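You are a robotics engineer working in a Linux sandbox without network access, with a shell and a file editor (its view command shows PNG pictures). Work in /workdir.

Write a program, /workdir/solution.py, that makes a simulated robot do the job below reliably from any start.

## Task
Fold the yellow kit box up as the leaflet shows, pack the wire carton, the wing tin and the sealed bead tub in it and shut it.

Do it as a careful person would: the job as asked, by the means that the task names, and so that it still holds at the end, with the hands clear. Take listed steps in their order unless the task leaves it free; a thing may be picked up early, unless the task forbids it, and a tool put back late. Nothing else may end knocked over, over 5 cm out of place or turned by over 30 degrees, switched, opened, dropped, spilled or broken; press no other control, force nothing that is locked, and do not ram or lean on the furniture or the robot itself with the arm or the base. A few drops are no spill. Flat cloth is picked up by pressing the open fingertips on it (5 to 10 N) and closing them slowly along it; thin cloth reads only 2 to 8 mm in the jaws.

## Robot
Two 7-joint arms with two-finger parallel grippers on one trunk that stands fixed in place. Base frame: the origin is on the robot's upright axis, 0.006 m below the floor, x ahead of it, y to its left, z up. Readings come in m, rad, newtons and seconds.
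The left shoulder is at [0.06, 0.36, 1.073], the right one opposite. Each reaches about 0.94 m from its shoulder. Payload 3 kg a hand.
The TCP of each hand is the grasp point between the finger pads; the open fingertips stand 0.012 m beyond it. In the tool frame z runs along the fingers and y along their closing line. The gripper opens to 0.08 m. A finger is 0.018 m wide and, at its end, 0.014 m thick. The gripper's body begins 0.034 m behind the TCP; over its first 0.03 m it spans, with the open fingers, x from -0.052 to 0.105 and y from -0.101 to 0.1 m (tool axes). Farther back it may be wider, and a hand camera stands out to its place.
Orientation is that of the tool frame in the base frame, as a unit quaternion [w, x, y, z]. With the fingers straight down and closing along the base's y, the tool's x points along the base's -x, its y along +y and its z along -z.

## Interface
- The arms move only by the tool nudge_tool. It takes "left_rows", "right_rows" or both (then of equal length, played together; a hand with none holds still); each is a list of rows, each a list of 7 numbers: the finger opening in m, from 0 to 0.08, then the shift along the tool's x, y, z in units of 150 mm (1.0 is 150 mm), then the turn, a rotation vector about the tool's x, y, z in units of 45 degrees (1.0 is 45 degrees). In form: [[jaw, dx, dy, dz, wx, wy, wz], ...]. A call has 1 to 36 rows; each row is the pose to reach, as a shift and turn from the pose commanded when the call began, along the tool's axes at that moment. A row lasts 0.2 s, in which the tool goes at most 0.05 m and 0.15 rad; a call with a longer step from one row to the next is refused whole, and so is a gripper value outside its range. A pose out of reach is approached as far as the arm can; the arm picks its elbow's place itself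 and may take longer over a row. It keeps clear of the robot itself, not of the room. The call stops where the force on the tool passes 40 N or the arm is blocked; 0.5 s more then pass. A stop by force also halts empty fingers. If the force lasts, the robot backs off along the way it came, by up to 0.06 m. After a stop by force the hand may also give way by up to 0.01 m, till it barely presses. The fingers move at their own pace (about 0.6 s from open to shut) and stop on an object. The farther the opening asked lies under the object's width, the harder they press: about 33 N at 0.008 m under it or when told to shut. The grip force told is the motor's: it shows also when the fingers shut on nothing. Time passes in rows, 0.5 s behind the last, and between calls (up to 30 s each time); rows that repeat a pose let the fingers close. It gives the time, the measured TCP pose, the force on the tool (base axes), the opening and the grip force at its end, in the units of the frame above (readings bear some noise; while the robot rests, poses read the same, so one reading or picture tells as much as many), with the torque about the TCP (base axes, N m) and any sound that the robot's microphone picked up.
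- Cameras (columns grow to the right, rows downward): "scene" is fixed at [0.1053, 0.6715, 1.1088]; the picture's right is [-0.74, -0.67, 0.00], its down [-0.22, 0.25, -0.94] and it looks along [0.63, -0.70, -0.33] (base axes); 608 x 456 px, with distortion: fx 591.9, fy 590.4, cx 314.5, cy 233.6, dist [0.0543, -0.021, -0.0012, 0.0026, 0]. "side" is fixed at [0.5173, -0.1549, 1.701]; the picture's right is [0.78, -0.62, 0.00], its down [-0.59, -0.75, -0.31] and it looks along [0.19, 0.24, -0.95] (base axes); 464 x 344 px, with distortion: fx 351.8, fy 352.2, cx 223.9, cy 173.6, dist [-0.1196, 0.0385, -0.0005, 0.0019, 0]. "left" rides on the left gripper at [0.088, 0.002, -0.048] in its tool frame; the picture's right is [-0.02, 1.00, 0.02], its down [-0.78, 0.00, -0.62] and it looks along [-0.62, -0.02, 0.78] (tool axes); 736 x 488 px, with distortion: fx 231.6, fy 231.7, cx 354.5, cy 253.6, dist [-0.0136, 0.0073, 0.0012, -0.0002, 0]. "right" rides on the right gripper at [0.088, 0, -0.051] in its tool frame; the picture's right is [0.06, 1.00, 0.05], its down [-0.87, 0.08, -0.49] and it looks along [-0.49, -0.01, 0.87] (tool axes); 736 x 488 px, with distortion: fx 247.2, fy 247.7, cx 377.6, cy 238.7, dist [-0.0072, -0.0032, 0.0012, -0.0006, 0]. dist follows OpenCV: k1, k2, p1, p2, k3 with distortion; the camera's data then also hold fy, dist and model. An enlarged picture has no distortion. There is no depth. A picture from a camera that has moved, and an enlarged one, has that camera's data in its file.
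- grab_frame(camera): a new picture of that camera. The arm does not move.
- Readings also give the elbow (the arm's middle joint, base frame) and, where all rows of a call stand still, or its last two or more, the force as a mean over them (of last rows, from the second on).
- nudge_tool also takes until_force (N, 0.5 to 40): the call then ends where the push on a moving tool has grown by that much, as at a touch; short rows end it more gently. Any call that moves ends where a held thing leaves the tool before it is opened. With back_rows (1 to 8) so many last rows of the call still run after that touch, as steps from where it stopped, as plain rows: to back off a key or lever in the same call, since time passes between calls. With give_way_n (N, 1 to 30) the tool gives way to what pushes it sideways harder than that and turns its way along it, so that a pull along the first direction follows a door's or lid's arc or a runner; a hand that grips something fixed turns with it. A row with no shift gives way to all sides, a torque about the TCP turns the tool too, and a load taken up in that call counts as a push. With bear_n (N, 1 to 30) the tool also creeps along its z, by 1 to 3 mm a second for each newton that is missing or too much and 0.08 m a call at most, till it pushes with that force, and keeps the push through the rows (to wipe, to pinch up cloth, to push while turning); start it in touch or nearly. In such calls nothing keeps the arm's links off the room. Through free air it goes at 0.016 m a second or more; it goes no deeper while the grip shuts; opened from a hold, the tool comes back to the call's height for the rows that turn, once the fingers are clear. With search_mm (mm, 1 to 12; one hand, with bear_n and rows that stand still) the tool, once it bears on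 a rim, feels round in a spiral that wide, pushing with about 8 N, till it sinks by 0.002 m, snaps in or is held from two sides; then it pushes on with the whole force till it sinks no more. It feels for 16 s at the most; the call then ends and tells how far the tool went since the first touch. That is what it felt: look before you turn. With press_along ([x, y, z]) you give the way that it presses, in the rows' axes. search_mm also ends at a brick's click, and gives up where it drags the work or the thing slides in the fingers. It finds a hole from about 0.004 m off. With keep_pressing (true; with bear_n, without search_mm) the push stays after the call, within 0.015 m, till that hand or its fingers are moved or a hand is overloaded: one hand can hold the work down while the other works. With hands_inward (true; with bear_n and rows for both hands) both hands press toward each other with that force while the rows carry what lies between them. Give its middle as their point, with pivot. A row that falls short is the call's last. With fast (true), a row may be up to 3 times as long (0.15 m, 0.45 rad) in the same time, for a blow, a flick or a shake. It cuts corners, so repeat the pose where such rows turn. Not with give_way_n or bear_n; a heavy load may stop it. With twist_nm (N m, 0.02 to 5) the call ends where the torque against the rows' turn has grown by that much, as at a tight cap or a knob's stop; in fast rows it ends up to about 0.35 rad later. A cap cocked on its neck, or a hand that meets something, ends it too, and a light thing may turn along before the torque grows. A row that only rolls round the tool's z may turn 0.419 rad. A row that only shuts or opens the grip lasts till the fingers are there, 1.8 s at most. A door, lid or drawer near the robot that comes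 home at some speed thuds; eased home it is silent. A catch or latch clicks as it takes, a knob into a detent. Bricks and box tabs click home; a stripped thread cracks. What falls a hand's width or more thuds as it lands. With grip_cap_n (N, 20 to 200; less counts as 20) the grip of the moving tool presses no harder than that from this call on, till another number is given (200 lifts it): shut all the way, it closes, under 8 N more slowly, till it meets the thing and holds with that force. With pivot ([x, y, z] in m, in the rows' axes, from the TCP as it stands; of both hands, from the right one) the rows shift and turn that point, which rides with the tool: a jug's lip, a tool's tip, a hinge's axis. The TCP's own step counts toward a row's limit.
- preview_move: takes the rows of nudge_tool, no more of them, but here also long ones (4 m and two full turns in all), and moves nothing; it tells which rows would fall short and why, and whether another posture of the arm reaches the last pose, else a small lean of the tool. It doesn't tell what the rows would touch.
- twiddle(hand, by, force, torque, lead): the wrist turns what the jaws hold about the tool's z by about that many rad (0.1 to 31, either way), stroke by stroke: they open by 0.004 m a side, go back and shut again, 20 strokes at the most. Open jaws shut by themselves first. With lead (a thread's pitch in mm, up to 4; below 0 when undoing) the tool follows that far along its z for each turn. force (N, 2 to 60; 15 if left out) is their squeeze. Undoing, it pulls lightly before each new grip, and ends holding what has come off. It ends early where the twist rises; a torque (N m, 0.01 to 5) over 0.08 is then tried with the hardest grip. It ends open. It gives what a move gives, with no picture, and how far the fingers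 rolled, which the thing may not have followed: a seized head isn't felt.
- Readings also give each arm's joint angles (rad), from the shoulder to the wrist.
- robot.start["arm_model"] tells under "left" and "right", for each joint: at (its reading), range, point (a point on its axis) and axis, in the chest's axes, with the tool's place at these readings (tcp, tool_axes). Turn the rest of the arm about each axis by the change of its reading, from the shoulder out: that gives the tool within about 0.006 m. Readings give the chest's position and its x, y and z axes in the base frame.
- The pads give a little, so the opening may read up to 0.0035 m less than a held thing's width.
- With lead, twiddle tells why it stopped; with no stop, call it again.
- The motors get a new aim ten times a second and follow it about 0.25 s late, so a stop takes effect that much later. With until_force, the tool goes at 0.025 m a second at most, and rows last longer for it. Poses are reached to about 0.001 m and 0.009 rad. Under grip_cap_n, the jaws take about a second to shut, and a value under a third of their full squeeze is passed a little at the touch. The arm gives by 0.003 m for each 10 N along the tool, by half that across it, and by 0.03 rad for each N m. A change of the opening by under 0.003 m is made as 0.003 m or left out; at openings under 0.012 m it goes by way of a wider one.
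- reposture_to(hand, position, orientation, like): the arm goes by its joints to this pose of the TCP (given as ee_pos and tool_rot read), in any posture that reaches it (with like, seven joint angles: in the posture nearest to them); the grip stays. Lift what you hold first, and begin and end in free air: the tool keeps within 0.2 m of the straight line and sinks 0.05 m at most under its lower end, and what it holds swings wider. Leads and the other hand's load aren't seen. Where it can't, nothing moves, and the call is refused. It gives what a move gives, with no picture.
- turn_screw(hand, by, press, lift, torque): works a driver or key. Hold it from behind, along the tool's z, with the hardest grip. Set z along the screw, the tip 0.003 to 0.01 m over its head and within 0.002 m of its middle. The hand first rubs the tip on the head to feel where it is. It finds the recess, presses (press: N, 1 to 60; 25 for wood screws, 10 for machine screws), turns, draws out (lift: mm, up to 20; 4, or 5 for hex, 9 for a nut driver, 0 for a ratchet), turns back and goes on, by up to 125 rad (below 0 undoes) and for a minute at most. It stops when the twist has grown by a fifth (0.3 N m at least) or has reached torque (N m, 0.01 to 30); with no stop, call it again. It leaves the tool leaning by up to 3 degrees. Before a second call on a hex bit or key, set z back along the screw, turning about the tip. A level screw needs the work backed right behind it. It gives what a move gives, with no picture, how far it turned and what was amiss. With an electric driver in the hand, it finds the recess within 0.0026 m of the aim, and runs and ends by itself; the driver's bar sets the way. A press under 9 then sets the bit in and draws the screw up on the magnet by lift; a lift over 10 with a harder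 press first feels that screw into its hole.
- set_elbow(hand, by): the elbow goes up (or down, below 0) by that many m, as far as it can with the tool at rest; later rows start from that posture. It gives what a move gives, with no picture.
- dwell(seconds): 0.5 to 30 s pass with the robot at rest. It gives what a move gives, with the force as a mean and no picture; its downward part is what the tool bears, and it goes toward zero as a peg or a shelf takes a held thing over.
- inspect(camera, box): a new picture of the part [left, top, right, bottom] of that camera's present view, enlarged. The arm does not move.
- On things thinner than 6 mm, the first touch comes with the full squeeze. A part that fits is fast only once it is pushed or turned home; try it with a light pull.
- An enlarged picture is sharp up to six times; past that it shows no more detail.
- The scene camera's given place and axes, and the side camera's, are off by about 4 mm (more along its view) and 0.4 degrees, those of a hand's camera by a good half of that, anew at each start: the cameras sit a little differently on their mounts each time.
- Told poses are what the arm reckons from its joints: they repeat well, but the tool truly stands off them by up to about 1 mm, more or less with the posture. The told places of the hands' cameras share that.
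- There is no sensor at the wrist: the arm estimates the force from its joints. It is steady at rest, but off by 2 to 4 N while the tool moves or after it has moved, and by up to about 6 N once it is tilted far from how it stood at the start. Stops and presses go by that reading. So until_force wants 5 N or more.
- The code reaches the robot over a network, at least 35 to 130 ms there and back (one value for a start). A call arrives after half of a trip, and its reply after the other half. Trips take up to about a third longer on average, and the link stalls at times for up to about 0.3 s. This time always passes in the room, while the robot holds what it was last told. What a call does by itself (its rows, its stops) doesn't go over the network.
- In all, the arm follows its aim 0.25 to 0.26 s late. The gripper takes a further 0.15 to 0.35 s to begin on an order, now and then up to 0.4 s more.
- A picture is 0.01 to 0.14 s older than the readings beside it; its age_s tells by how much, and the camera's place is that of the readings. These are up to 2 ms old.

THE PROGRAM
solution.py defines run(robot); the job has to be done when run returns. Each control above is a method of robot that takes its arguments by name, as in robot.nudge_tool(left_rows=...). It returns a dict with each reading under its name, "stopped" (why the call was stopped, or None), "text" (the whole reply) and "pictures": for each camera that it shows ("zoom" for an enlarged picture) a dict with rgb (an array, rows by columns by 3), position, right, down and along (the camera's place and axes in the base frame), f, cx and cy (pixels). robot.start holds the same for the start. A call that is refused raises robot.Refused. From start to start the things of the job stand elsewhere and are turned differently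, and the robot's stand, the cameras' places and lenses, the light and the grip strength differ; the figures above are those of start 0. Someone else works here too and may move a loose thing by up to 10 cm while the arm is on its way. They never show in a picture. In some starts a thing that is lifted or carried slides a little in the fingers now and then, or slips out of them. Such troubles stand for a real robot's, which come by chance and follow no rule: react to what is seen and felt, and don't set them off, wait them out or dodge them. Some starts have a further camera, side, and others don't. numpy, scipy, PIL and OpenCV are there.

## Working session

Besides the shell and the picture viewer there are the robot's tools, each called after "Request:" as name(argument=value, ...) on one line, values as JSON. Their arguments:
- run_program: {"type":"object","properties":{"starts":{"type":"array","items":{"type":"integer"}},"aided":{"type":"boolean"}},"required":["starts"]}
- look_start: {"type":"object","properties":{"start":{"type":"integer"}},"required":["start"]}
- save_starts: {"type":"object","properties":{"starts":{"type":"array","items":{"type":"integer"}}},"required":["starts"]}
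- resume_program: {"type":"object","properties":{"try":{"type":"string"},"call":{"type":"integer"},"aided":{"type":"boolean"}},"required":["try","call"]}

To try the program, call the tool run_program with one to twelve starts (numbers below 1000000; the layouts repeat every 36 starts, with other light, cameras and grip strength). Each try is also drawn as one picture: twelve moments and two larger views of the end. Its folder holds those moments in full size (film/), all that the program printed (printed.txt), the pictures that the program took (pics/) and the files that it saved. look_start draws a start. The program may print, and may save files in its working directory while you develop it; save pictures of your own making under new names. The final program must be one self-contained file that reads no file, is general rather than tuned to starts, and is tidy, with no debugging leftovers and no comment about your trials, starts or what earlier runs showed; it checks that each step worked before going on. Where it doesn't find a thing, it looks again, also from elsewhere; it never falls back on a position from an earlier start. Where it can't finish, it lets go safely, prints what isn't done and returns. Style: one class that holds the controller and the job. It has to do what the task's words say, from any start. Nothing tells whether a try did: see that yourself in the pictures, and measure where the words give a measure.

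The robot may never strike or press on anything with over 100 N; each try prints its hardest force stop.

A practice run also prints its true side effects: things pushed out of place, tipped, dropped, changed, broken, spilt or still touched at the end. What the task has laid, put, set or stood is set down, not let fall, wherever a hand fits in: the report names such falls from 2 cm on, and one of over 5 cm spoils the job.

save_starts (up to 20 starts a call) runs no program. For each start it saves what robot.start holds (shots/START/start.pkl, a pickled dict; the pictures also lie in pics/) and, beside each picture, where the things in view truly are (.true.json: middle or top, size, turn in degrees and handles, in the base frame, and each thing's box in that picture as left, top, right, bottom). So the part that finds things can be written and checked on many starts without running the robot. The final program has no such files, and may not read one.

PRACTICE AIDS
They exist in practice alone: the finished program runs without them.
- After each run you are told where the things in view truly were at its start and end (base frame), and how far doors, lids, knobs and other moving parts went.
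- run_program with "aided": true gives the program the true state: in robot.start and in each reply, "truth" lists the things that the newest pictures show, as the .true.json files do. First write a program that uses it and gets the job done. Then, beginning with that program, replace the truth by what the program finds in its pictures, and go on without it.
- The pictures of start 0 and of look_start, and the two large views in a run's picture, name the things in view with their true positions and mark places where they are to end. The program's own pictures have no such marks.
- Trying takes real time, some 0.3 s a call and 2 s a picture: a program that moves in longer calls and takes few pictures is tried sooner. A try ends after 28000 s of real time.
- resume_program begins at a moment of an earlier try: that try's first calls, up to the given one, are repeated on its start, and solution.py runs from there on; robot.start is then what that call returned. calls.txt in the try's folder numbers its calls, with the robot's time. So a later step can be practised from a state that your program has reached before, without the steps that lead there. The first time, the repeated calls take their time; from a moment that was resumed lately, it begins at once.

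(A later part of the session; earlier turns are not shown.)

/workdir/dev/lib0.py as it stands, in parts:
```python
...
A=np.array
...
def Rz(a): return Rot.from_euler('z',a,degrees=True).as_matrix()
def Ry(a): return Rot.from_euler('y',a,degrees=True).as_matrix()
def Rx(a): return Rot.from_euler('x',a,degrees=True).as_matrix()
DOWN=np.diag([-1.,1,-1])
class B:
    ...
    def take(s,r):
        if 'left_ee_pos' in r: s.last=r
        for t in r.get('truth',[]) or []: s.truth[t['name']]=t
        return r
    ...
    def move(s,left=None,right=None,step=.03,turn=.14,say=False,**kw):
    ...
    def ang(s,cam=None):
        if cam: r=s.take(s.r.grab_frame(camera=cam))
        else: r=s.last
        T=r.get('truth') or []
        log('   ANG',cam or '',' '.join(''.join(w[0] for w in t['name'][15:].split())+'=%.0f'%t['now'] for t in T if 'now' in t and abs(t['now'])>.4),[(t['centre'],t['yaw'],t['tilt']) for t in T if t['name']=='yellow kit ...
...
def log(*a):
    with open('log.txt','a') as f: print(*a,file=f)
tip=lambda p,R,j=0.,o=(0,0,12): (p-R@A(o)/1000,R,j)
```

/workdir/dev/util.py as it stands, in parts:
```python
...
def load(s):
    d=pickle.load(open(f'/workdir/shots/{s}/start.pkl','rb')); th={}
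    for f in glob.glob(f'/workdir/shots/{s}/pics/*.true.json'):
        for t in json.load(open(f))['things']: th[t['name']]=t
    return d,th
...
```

```bash
cd /workdir && ls -la . dev && cat dev/lib0.py && cat dev/util.py && cat dev/L && cat dev/mont.py
```

```text
.:
total 40
drwxr-xr-x  7 agent agent 4096 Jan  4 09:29 .
drwxr-xr-x 22 root  root  4096 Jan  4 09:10 ..
drwxr-xr-x  2 agent agent 4096 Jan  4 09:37 dev
drwxr-xr-x  2 agent agent 4096 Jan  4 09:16 pics
drwxr-xr-x 18 agent agent 4096 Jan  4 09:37 runs
drwxr-xr-x 22 agent agent 4096 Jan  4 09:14 shots
-rw-r--r--  1 agent agent 5179 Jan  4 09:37 solution.py
drwxr-xr-x  3 agent agent 4096 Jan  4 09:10 start0

dev:
total 52
drwxr-xr-x 2 agent agent 4096 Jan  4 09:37 .
drwxr-xr-x 7 agent agent 4096 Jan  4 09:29 ..
-rwxr-xr-x 1 agent agent  121 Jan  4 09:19 L
-rw-r--r-- 1 agent agent 1070 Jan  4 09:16 e1.py
-rw-r--r-- 1 agent agent 1248 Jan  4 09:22 e2.py
-rw-r--r-- 1 agent agent 1421 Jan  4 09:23 e3.py
-rw-r--r-- 1 agent agent 1612 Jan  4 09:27 e4.py
-rw-r--r-- 1 agent agent 1160 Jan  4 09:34 e5.py
-rw-r--r-- 1 agent agent 1518 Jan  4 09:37 e6.py
-rw-r--r-- 1 agent agent 3661 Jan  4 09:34 lib0.py
-rw-r--r-- 1 agent agent  652 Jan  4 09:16 mont.py
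-rw-r--r-- 1 agent agent 1215 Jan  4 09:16 rect.py
-rw-r--r-- 1 agent agent 1126 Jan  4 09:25 util.py
import numpy as np, time
from scipy.spatial.transform import Rotation as Rot
A=np.array
np.set_printoptions(precision=4,suppress=True,linewidth=200)
def Rz(a): return Rot.from_euler('z',a,degrees=True).as_matrix()
def Ry(a): return Rot.from_euler('y',a,degrees=True).as_matrix()
def Rx(a): return Rot.from_euler('x',a,degrees=True).as_matrix()
DOWN=np.diag([-1.,1,-1])
class B:
    def __init__(s,robot):
        s.r=robot; s.last=robot.start; s.cmd={}; s.truth={}
        s.take(robot.start)
        for h in('left','right'):
            s.sync(h); 
        s.jaw={h:min(.08,max(0,s.last[h+'_opening'])) for h in('left','right')}
    def take(s,r):
        if 'left_ee_pos' in r: s.last=r
        for t in r.get('truth',[]) or []: s.truth[t['name']]=t
        return r
    def meas(s,h):
        q=s.last[h+'_tool_rot']; return A(s.last[h+'_ee_pos'],float),Rot.from_quat([q[1],q[2],q[3],q[0]]).as_matrix()
    def sync(s,h): s.cmd[h]=s.meas(h)
    def move(s,left=None,right=None,step=.03,turn=.14,say=False,**kw):
        W={h:w for h,w in(('left',left),('right',right)) if w}
        n=len(next(iter(W.values()))); P={h:[] for h in W}
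        cur={h:(*s.cmd[h],s.jaw[h]) for h in W}
        for i in range(n):
            k=1
            for h in W:
                p,R,j=W[h][i]
                k=max(k,int(np.ceil(np.linalg.norm(p-cur[h][0])/step)),int(np.ceil(Rot.from_matrix(cur[h][1].T@R).magnitude()/turn)))
            for h in W:
                p,R,j=W[h][i]; p0,R0,j0=cur[h]; rv=Rot.from_matrix(R0.T@R).as_rotvec()
                if j is None: j=j0
                for u in np.arange(1,k+1)/k: P[h].append((p0+u*(A(p)-p0),R0@Rot.from_rotvec(rv*u).as_matrix(),j))
                cur[h]=(A(p),R,j)
        N=len(next(iter(P.values())))
        for a in range(0,N,36):
            args={}
            for h in W:
                p0,R0=s.cmd[h]
                args[h+'_rows']=[[float(j),*map(float,R0.T@(p-p0)/.15),*map(float,Rot.from_matrix(R0.T@R).as_rotvec()/(np.pi/4))] for p,R,j in P[h][a:a+36]]
            r=s.take(s.r.nudge_tool(**args,**kw))
            for h in W:
                p,R,j=P[h][min(N,a+36)-1]; s.cmd[h]=(p,R); s.jaw[h]=j
                e=s.meas(h)[0]-p
                log(f" {h[0]} e={np.round(e*1000,1).tolist()} r={np.degrees(Rot.from_matrix(R.T@s.meas(h)[1]).magnitude()):.1f} F={r[h+'_contact_force']} o={r[h+'_opening']*1000:.1f}".replace(', ',','),(r['stopped'] or '')[:90],*s.extra(r))
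                if r['stopped'] or 'bear_n' in kw or np.linalg.norm(e)>.012: s.sync(h)
            if say: log(r['text'])
            if 'out of reach' in r['text']: s.ang('scene'); raise SystemError('reach')
            if r['stopped'] and 'until_force' not in kw: s.ang('scene'); raise SystemError(r['stopped'])
            if r['stopped']: break
        return r
    def extra(s,r):
        return [l[:170] for l in r['text'].split('\n') if not l.startswith(('left_','right_','chest','time','left joints','right joints','stop'))]
    def ang(s,cam=None):
        if cam: r=s.take(s.r.grab_frame(camera=cam))
        else: r=s.last
        T=r.get('truth') or []
        log('   ANG',cam or '',' '.join(''.join(w[0] for w in t['name'][15:].split())+'=%.0f'%t['now'] for t in T if 'now' in t and abs(t['now'])>.4),[(t['centre'],t['yaw'],t['tilt']) for t in T if t['name']=='yellow kit box'])
    def press(s,h,n,keep=True,d=(0,0,-1),rows=8):
        kw=dict(keep_pressing=True) if keep else {}
        return s.move(**{h:[(*s.cmd[h],None)]*rows},bear_n=n,press_along=[float(v) for v in s.cmd[h][1].T@A(d)],**kw)
def log(*a):
    with open('log.txt','a') as f: print(*a,file=f)
tip=lambda p,R,j=0.,o=(0,0,12): (p-R@A(o)/1000,R,j)
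import pickle,glob,json,numpy as np,cv2
def load(s):
    d=pickle.load(open(f'/workdir/shots/{s}/start.pkl','rb')); th={}
    for f in glob.glob(f'/workdir/shots/{s}/pics/*.true.json'):
        for t in json.load(open(f))['things']: th[t['name']]=t
    return d,th
def loadpic(f):
    m=json.load(open(f[:-4]+'.json')); m={k:(np.array(v) if isinstance(v,list) else v) for k,v in m.items()}; m['rgb']=cv2.imread(f)[...,::-1].copy(); return m
def proj(m,P):
    d=P-m['position']; z=d@m['along']; z=np.where(z>.01,z,np.nan); x=d@m['right']/z; y=d@m['down']/z
    if 'dist' in m:
        k1,k2,p1,p2,k3=m['dist']; r=x*x+y*y; r=np.where(r>1.4*((m['cx']/m['f'])**2+(m['cy']/m['f'])**2),np.nan,r); g=1+k1*r+k2*r*r+k3*r**3
        x,y=x*g+2*p1*x*y+p2*(r+2*x*x),y*g+p1*(r+2*y*y)+2*p2*x*y
    return m['cx']+m['f']*x,m['cy']+m.get('fy',m['f'])*y
def top(m,z,x0=.35,x1=1.15,y0=-.5,y1=.75,S=380):
    X,Y=np.meshgrid(np.arange(x1,x0,-1/S),np.arange(y1,y0,-1/S),indexing='ij')
    u,v=proj(m,np.stack([X,Y,0*X+z],-1))
    return cv2.remap(m['rgb'],np.nan_to_num(u,nan=-9).astype('f'),np.nan_to_num(v,nan=-9).astype('f'),cv2.INTER_LINEAR)
#!/bin/bash
cd /workdir; d=$(ls -d runs/* | tail -1); echo $d $(date +%T); cut -c1-${2:-260} $d/log.txt | tail -${1:-80}
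import sys,glob
from PIL import Image,ImageDraw
# mont.py out cols scale files...
out,cols,sc=sys.argv[1],int(sys.argv[2]),float(sys.argv[3]); fs=sys.argv[4:]
ims=[Image.open(f).convert('RGB') for f in fs]
ims=[i.resize((int(i.width*sc),int(i.height*sc)),Image.LANCZOS) for i in ims]
w=max(i.width for i in ims);h=max(i.height for i in ims)
M=Image.new('RGB',(w*cols,h*((len(ims)+cols-1)//cols)));D=ImageDraw.Draw(M)
for k,i in enumerate(ims):
    M.paste(i,(w*(k%cols),h*(k//cols))); D.rectangle([w*(k%cols),h*(k//cols),w*(k%cols)+90,h*(k//cols)+11],fill='black'); D.text((w*(k%cols)+2,h*(k//cols)),fs[k].split('/')[-1][:-4],fill='white')
M.save(out)
```

View /workdir/start0/pics/000_side.png

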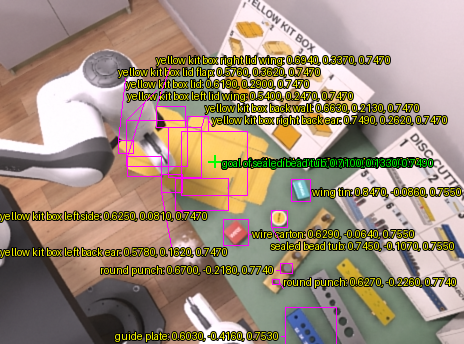

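View /workdir/start0/pics/000_scene.png

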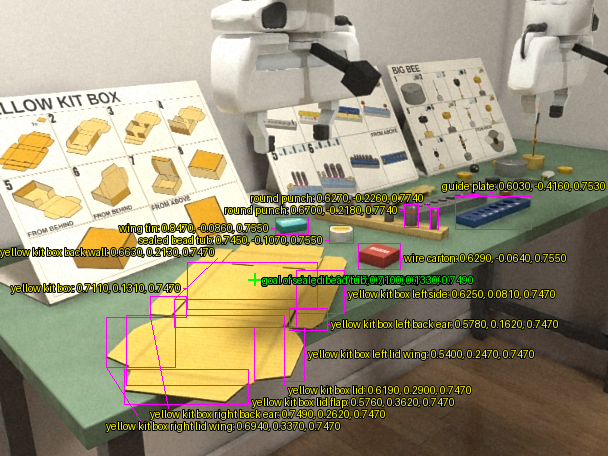

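```bash
cd /workdir && ls pics runs runs/002* runs/002*/pics; cat dev/e4.py dev/e6.py; python3 -c "
import sys; sys.path.insert(0,'dev')
from util import *
d,th=load(16)
for k,v in th.items():
    if 'kit box' in k and k.count(' ')<5 or 'goal' in k: print(v)
print(d['arm_model']['left'])
" | cut -c1-700
```

```text
pics:
leaflet.png
m.png
rect.png
scenes0.png
scenes1.png

runs:
002_start0
003_start0
004_start0
005_start16
006_start16
007_start16
008_start16
009_start16
010_start16
011_start16
012_start16
013_start16
014_start16
015_start12
015_start3
015_start9

runs/002_start0:
calls.txt
film
film.png
pics
printed.txt
solution.py

runs/002_start0/pics:
000_left.json
000_left.png
000_right.json
000_right.png
000_scene.json
000_scene.png
000_side.json
000_side.png
001_zoom.json
001_zoom.png
002_zoom.json
002_zoom.png
003_zoom.json
003_zoom.png
004_zoom.json
004_zoom.png
005_zoom.json
005_zoom.png
006_zoom.json
006_zoom.png
007_zoom.json
007_zoom.png
008_zoom.json
008_zoom.png
009_zoom.json
009_zoom.png
def run(robot):
    b=B(robot); t=b.truth['yellow kit box']; c=A(t['centre']); Q=Rz(t['yaw'])
    W=lambda x,y,z: c+Q@A([x,y,z-1.5])/1000
    RR=Q@Rx(20)@Rz(90)@DOWN; RL=Q@Ry(-45)@DOWN
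    R0=Q@Rz(90)@DOWN
    b.move(left=[(A([.4,.3,.95]),RL,0)],right=[tip(W(0,30,60),R0,.06)])
    b.move(right=[tip(W(0,30,7),R0,.06)])
    b.press('right',4,False); b.ang('right')
    for n in (3,6,12,3,3,3,3):
        d=max(-.03,.575-b.truth['yellow kit box']['centre'][0])
        if d>-.005: break
        p=b.cmd['right'][0]
        b.move(right=[(p+[d,0,0],R0,.06)],step=.005,bear_n=n); log(n,d); b.ang()
    b.move(right=[(b.cmd['right'][0]+[0,0,.03],RR,.06)]); b.sync('right')
    b.ang('right'); t=b.truth['yellow kit box']; c=A(t['centre']); Q=Rz(t['yaw'])
    b.move(right=[tip(W(15,-50,7),RR,.06,(9,0,12))])
    b.press('right',20)
    o=(-9,0,12)
    b.move(left=[tip(W(-140,40,40),RL,0,o),tip(W(-140,40,-20),RL,0,o),tip(W(-112,40,-20),RL,0,o),tip(W(-112,40,15),RL,0,o)]); b.ang('right')
    for a in (45,60,75,90,110,130,150):
        s,k=np.sin(np.radians(a)),np.cos(np.radians(a))
        A_=lambda a:tip(W(-76.5-36*np.cos(np.radians(a))-1.5*np.sin(np.radians(a)),40,1.5+36*np.sin(np.radians(a))-1.5*np.cos(np.radians(a))),RL,0,o)
        b.move(left=[A_(u) for u in list(range(40,a,10))+[a]]); b.ang()
        b.move(left=[A_(u) for u in list(range(a,39,-10))]+[tip(W(-130,40,20),RL,0,o)]); b.ang()
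        b.move(left=[tip(W(-140,40,-20),RL,0,o),tip(W(-112,40,-20),RL,0,o),tip(W(-112,40,15),RL,0,o)])
    b.take(robot.dwell(seconds=10)); b.ang()
    b.take(robot.dwell(seconds=30)); b.ang()
    b.ang('scene')
def run(robot):
    b=B(robot); t=b.truth['yellow kit box']; c=A(t['centre']); Q=Rz(t['yaw'])
    W=lambda x,y,z: c+Q@A([x,y,z-1.5])/1000
    RR=Rz(65)@Ry(-29)@DOWN; RL=Q@Rz(-20)@Ry(-45)@DOWN; o=(-9,0,12)
    b.move(left=[tip(W(-140,210,60),RL,0,o)],right=[tip(W(30,124,40),RR,0,(9,0,12))])
    b.move(right=[tip(W(30,124,7),RR,0,(9,0,12))])
    b.press('right',25)
    def P(a,r=29): a=np.radians(a); return W(-72-r*np.cos(a)-1.5*np.sin(a)-5,210,1.5+r*np.sin(a)-1.5*np.cos(a))
    b.move(left=[tip(p,RL,0,o) for p in (W(-130,210,-20),W(-105,210,-20),W(-105,210,10))]); b.ang('left')
    for a in (60,100):
        b.move(left=[tip(P(u),RL,0,o) for u in range(30,a+1,10)]); b.ang()
        b.move(left=[tip(W(-125,210,18),RL,0,o)],step=.01); b.ang()
        b.move(left=[tip(p,RL,0,o) for p in (W(-130,210,-20),W(-105,210,-20),W(-105,210,10))])
    b.move(left=[tip(W(-135,215,50),RL,0,o)])
    RL=Q@Rx(-20)@Rz(-90)@DOWN; tp=lambda p:tip(p,RL,0,(9,0,12))
    def P(a,r=28): a=np.radians(a); return tp(W(-72-r*np.cos(a)-1.5*np.sin(a)-14,220,1.5+r*np.sin(a)-1.5*np.cos(a)))
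    b.move(left=[tp(W(-130,220,50)),tp(W(-130,220,15))]); b.ang('left')
    for z,wait in ((14,0),(7,0),(3,0),(2,8)):
        t=b.truth['yellow kit box']; c=A(t['centre']); Q=Rz(t['yaw'])
        path=[P(a) for a in (35,55,70,85,100,115,130)]+[tp(W(-52,220,18)),tp(W(-42,220,z+3)),tp(W(-38,220,z))]
        b.move(left=path,step=.01); b.ang()
        if wait: b.take(robot.dwell(seconds=wait))
        b.move(left=path[-2::-1],step=.01); b.ang()
{'name': 'yellow kit box', 'centre': [0.682, 0.075, 0.747], 'size': [0.153, 0.143, 0.003], 'yaw': -1.0, 'tilt': 0, 'foot_top_z': [0.746, 0.749], 'box': [204, 234, 309, 307]}
{'name': 'yellow kit box inside', 'top': [0.682, 0.077, 0.749], 'size': [0.126, 0.106], 'yaw': -1.0}
{'name': 'yellow kit box left side', 'centre': [0.582, 0.077, 0.747], 'moves': 'turns', 'axis': [0.02, 1.0, 0.0], 'pivot': [0.605, 0.077, 0.747], 'now': -0.0, 'shut_open': [90.0, 0.0], 'box': [195, 208, 300, 239]}
{'at': [0.2042, -0.16266, 0.09966, 2.49181, 0.02217, 0.81228, 0.28693], 'range': [[-2.86234, 2.86234], [-1.72788, 1.72788], [-2.86234, 2.86234], [0.10472, 3.03687], [-2.86234, 2.86234], [-0.57596, 3.12414], [-3.64774, 2.07694]], 'point': [[0.06, 0.36, 0.0], [0.06, 0.36, 0.0], [0.0099, 0.3704, 0.3118], [0.0876, 0.3459, 0.3251], [0.4087, 0.2491, 0.1207], [0.4087, 0.2491, 0.1207], [0.493, 0.2242, 0.0136]], 'axis': [[0.0, 0.0, -1.0], [0.2028, 0.9792, 0.0], [0.1585, -0.0328, -0.9868], [0.2979, 0.9545, 0.0161], [-0.6958, 0.2056, 0.6882], [0.2833, 0.959, 0.0], [0.0005, -0.0001, 1.0]], 'slides': [False, False, False, False, False, False, False], 'tcp': [0.493, 0.2242, -0.0864], 'tool_axes': [[-1.0, 
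```

View /workdir/pics/leaflet.png

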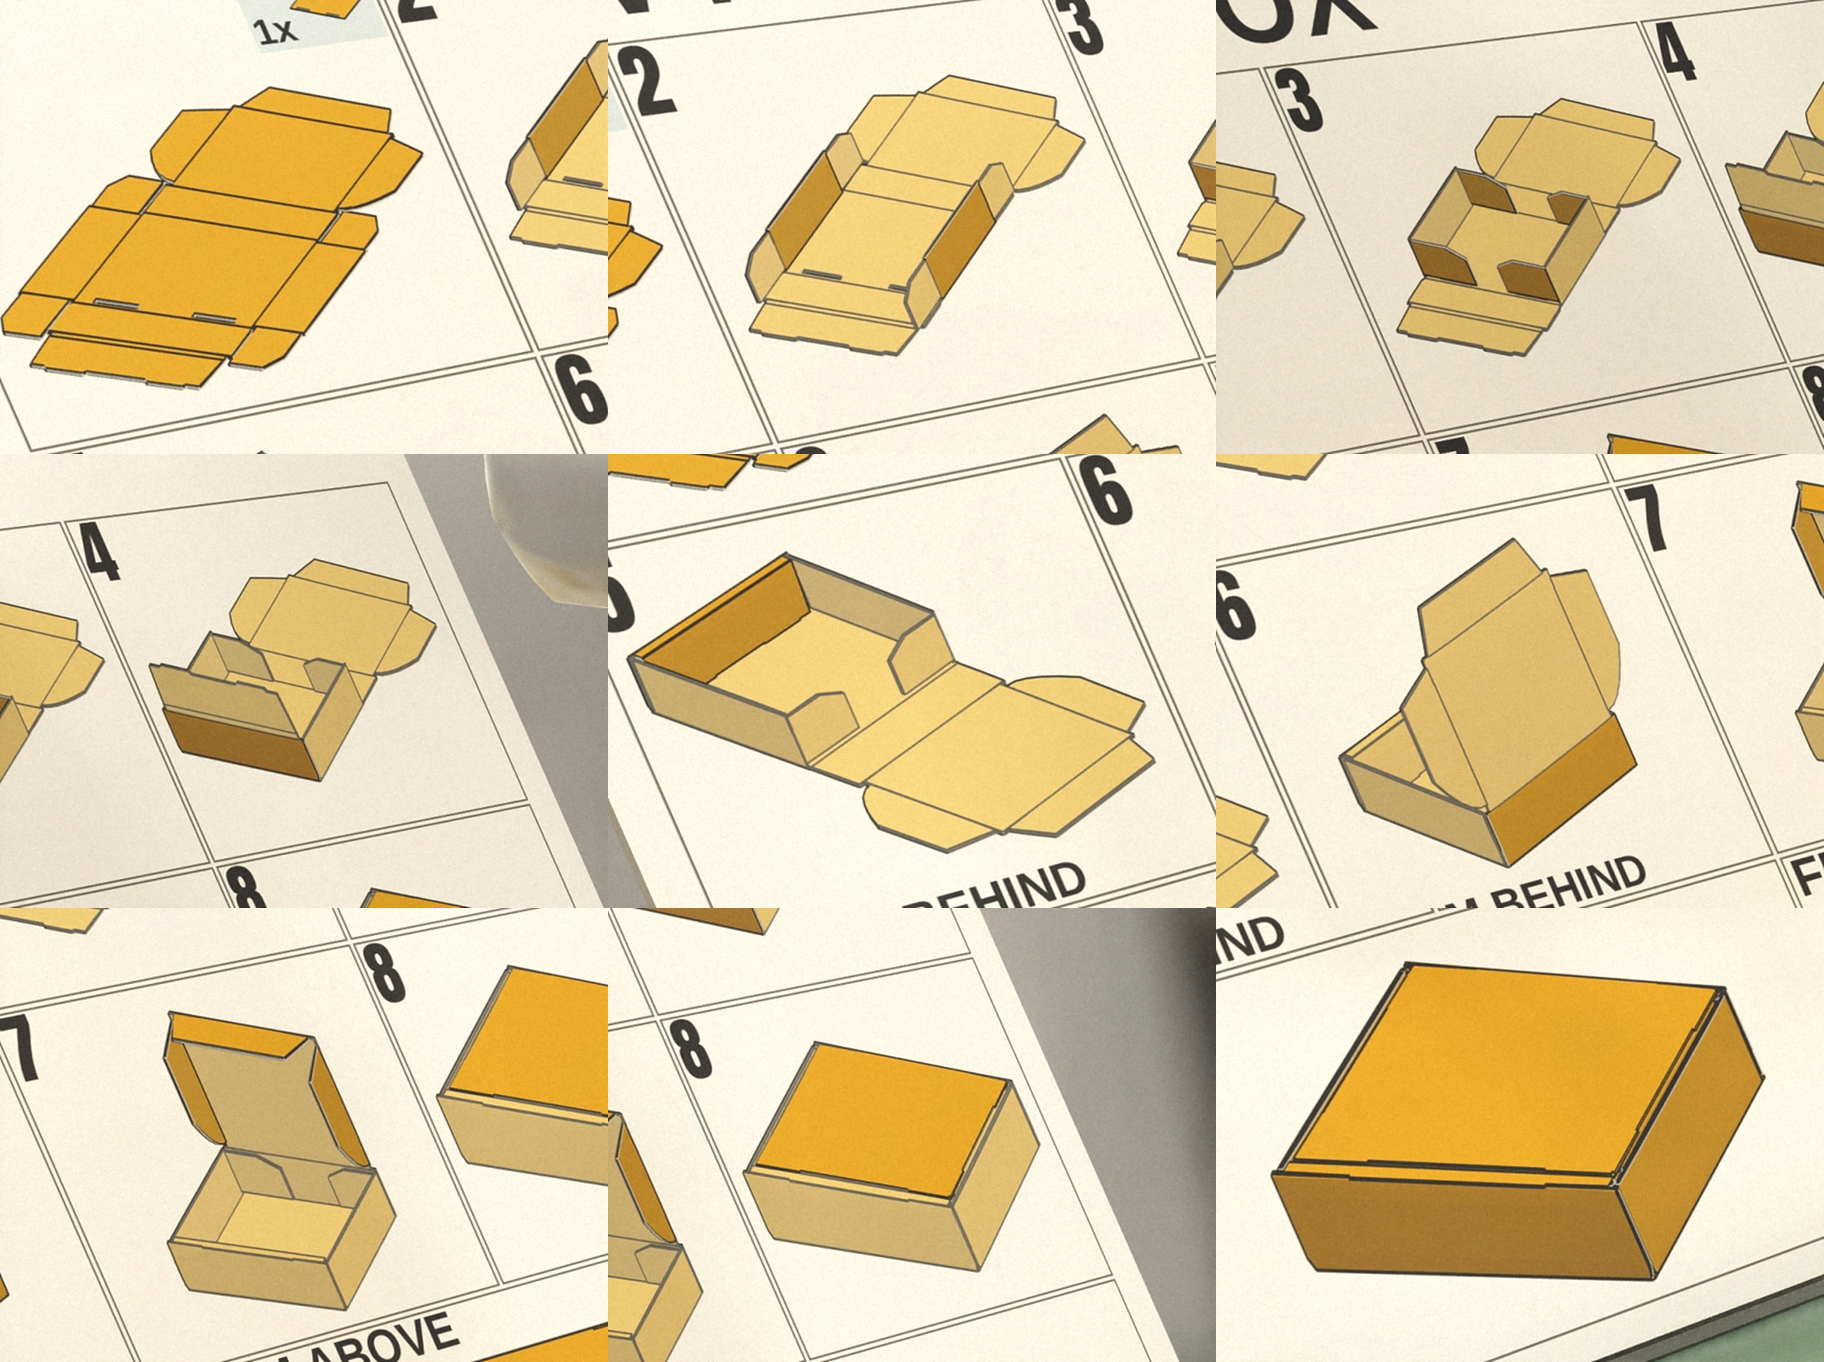

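View /workdir/pics/rect.png

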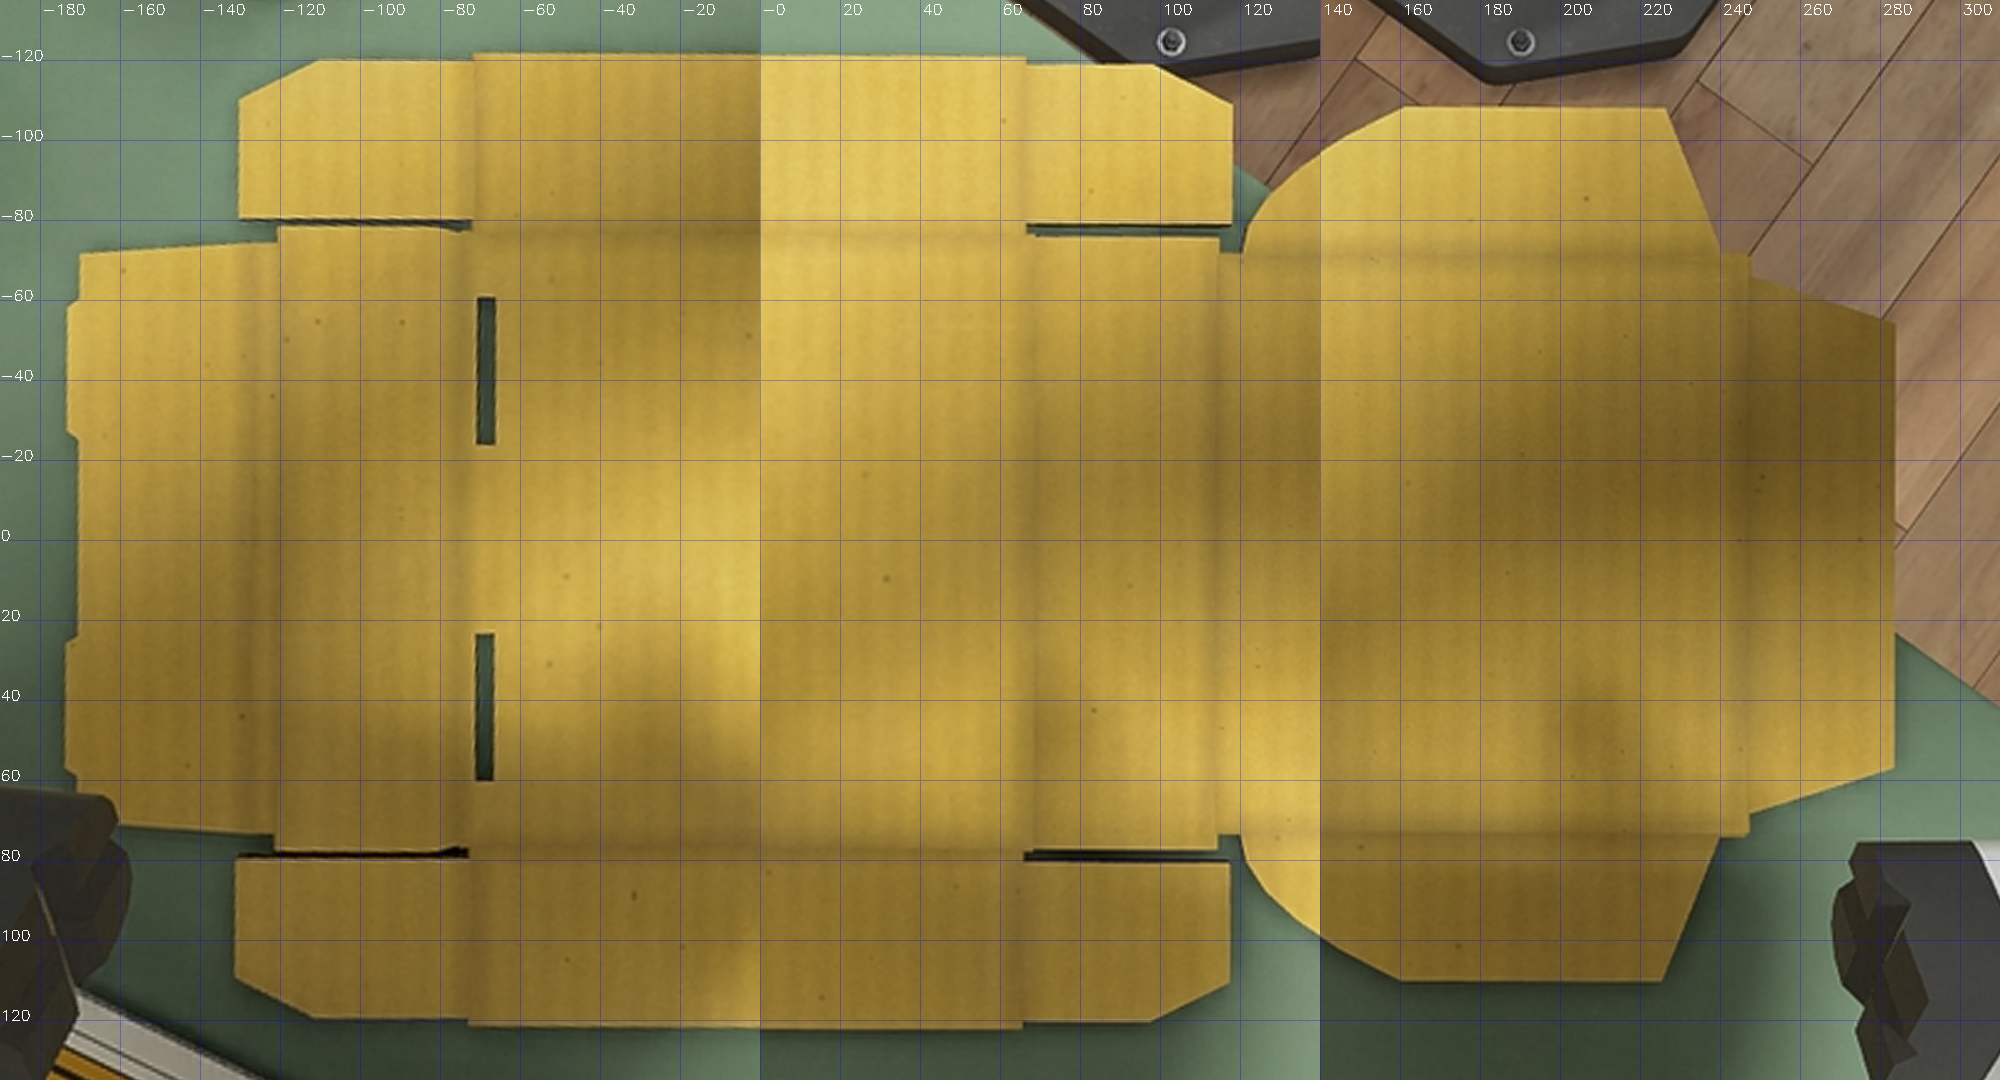

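View /workdir/pics/scenes0.png

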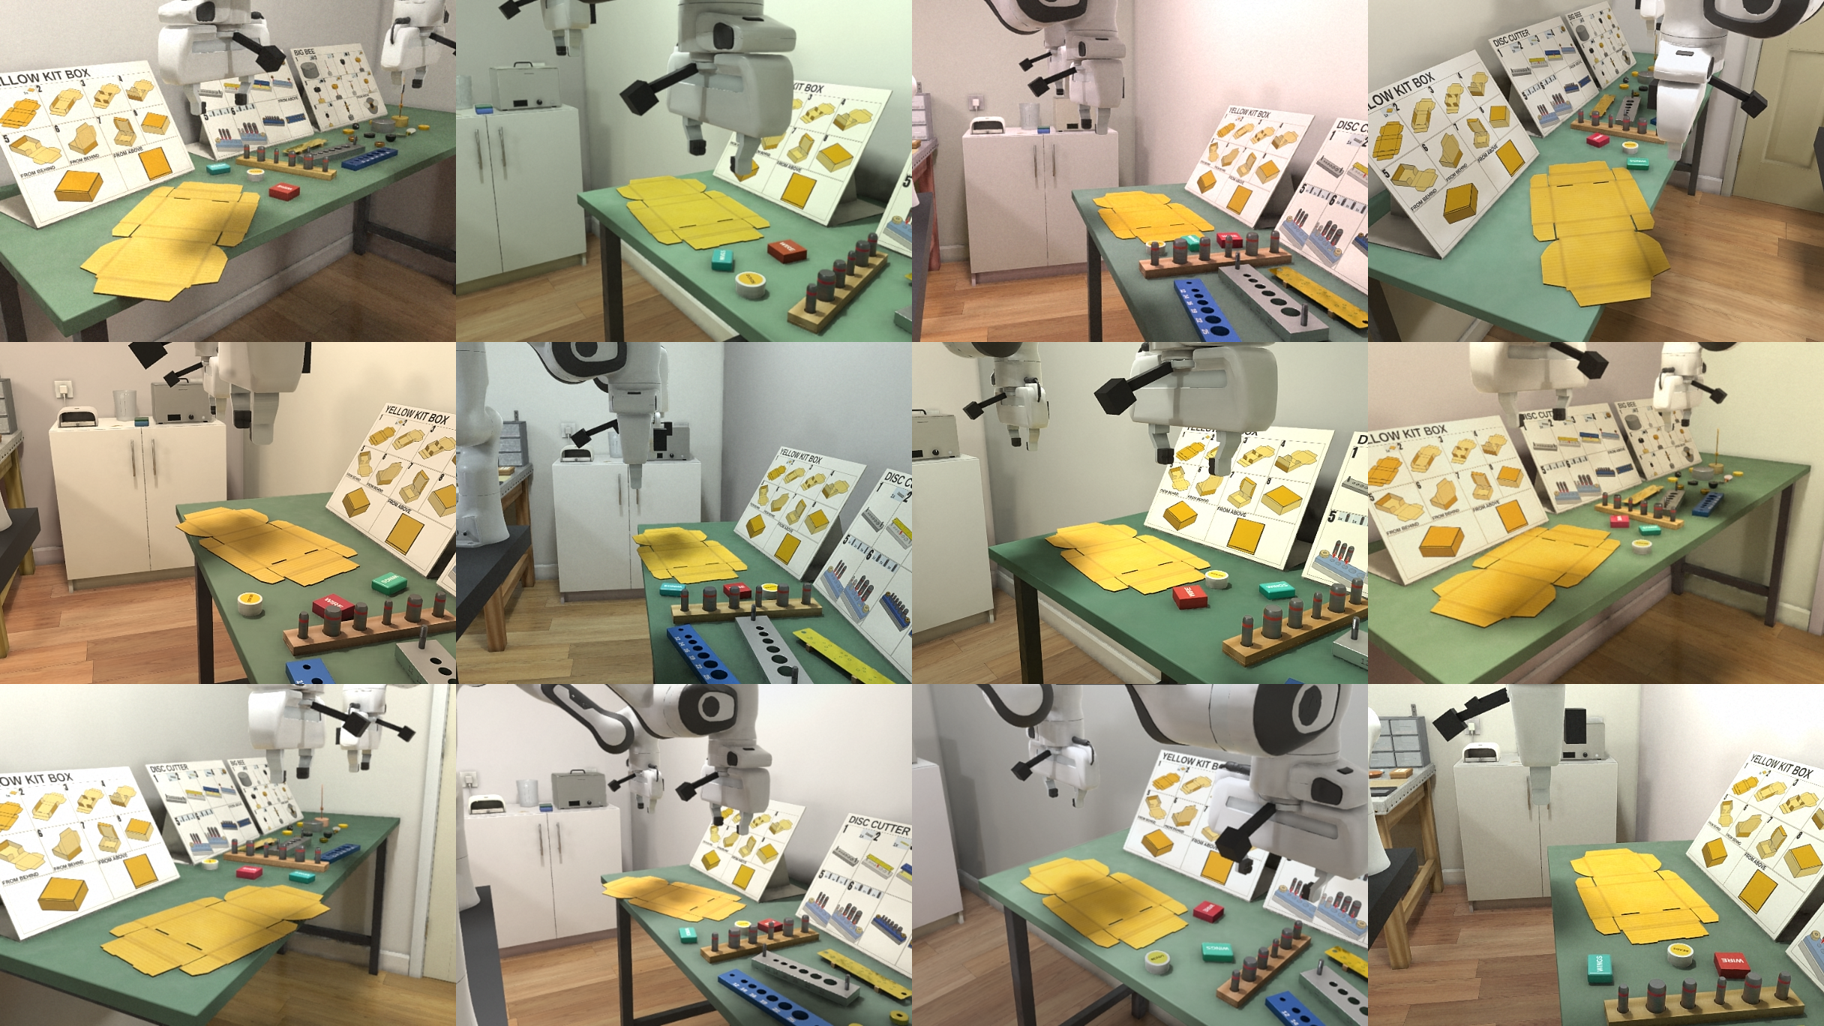

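```bash
cd /workdir
cat > dev/e7.py <<'E'
def run(robot):
    b=B(robot); t=b.truth['yellow kit box']; c=A(t['centre']); Q=Rz(t['yaw'])
    W=lambda x,y,z: c+Q@A([x,y,z-1.5])/1000
    RR=Q@Rx(20)@Rz(90)@DOWN; RL=Q@Ry(-45)@DOWN
    b.move(left=[(A([.4,.4,.95]),RL,0)],right=[tip(W(0,50,60),RR,.08)])
    for name,R,o,dz,step in (('lean20 side',RR,(9,0,12),2,.01),('lean40 back',Q@Ry(-28)@DOWN,(9,0,12),2,.01),('flat',Q@DOWN,(0,0,12),1.5,.03),('flat slow',Q@DOWN,(0,0,12),1.5,.002)):
        b.ang('right'); t=b.truth['yellow kit box']; c=A(t['centre'])
        b.move(right=[tip(W(0,50,20),R,.08,o),tip(W(0,50,6),R,.08,o),tip(W(0,50,3-dz),R,.08,o)])
        log(name); b.move(right=[tip(W(-30,50,3-dz),R,.08,o)],step=step); b.ang()
        b.move(right=[tip(W(-30,50,25),R,.08,o)])
    for i in range(4):
        t=b.truth['yellow kit box']; c=A(t['centre']); d=(.570-c[0])*1000
        if d>-5: break
        b.move(right=[tip(W(0,50,20),R,.08,o),tip(W(0,50,6),R,.08,o),tip(W(0,50,1.5),R,.08,o),tip(W(d,50,1.5),R,.08,o),tip(W(d,50,20),R,.08,o)],step=.01); b.ang()
    b.ang('right'); t=b.truth['yellow kit box']; c=A(t['centre']); Q=Rz(t['yaw'])
    b.move(right=[tip(W(15,-50,z),RR,.08,(9,0,12)) for z in (20,6,-1.5)])
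    o=(-9,0,12)
    A_=lambda a:tip(W(-76.5-36*np.cos(np.radians(a))-1.5*np.sin(np.radians(a)),40,1.5+36*np.sin(np.radians(a))-1.5*np.cos(np.radians(a))),RL,0,o)
    b.move(left=[tip(W(-140,40,40),RL,0,o),tip(W(-140,40,-10),RL,0,o),tip(W(-112,40,-10),RL,0,o),tip(W(-112,40,15),RL,0,o)]); b.ang('right')
    for a,wait in ((100,0),(100,0),(100,0),(100,30),(100,30),(130,0),(130,30),(130,0)):
        b.move(left=[A_(u) for u in list(range(30,a,10))+[a]]); log('fold',a,wait); b.ang()
        if wait: b.take(robot.dwell(seconds=wait))
        b.move(left=[A_(u) for u in list(range(a,29,-10))]); b.ang()
    b.ang('scene')
E
cat dev/lib0.py dev/e7.py > solution.py
```

```text
(no output)
```

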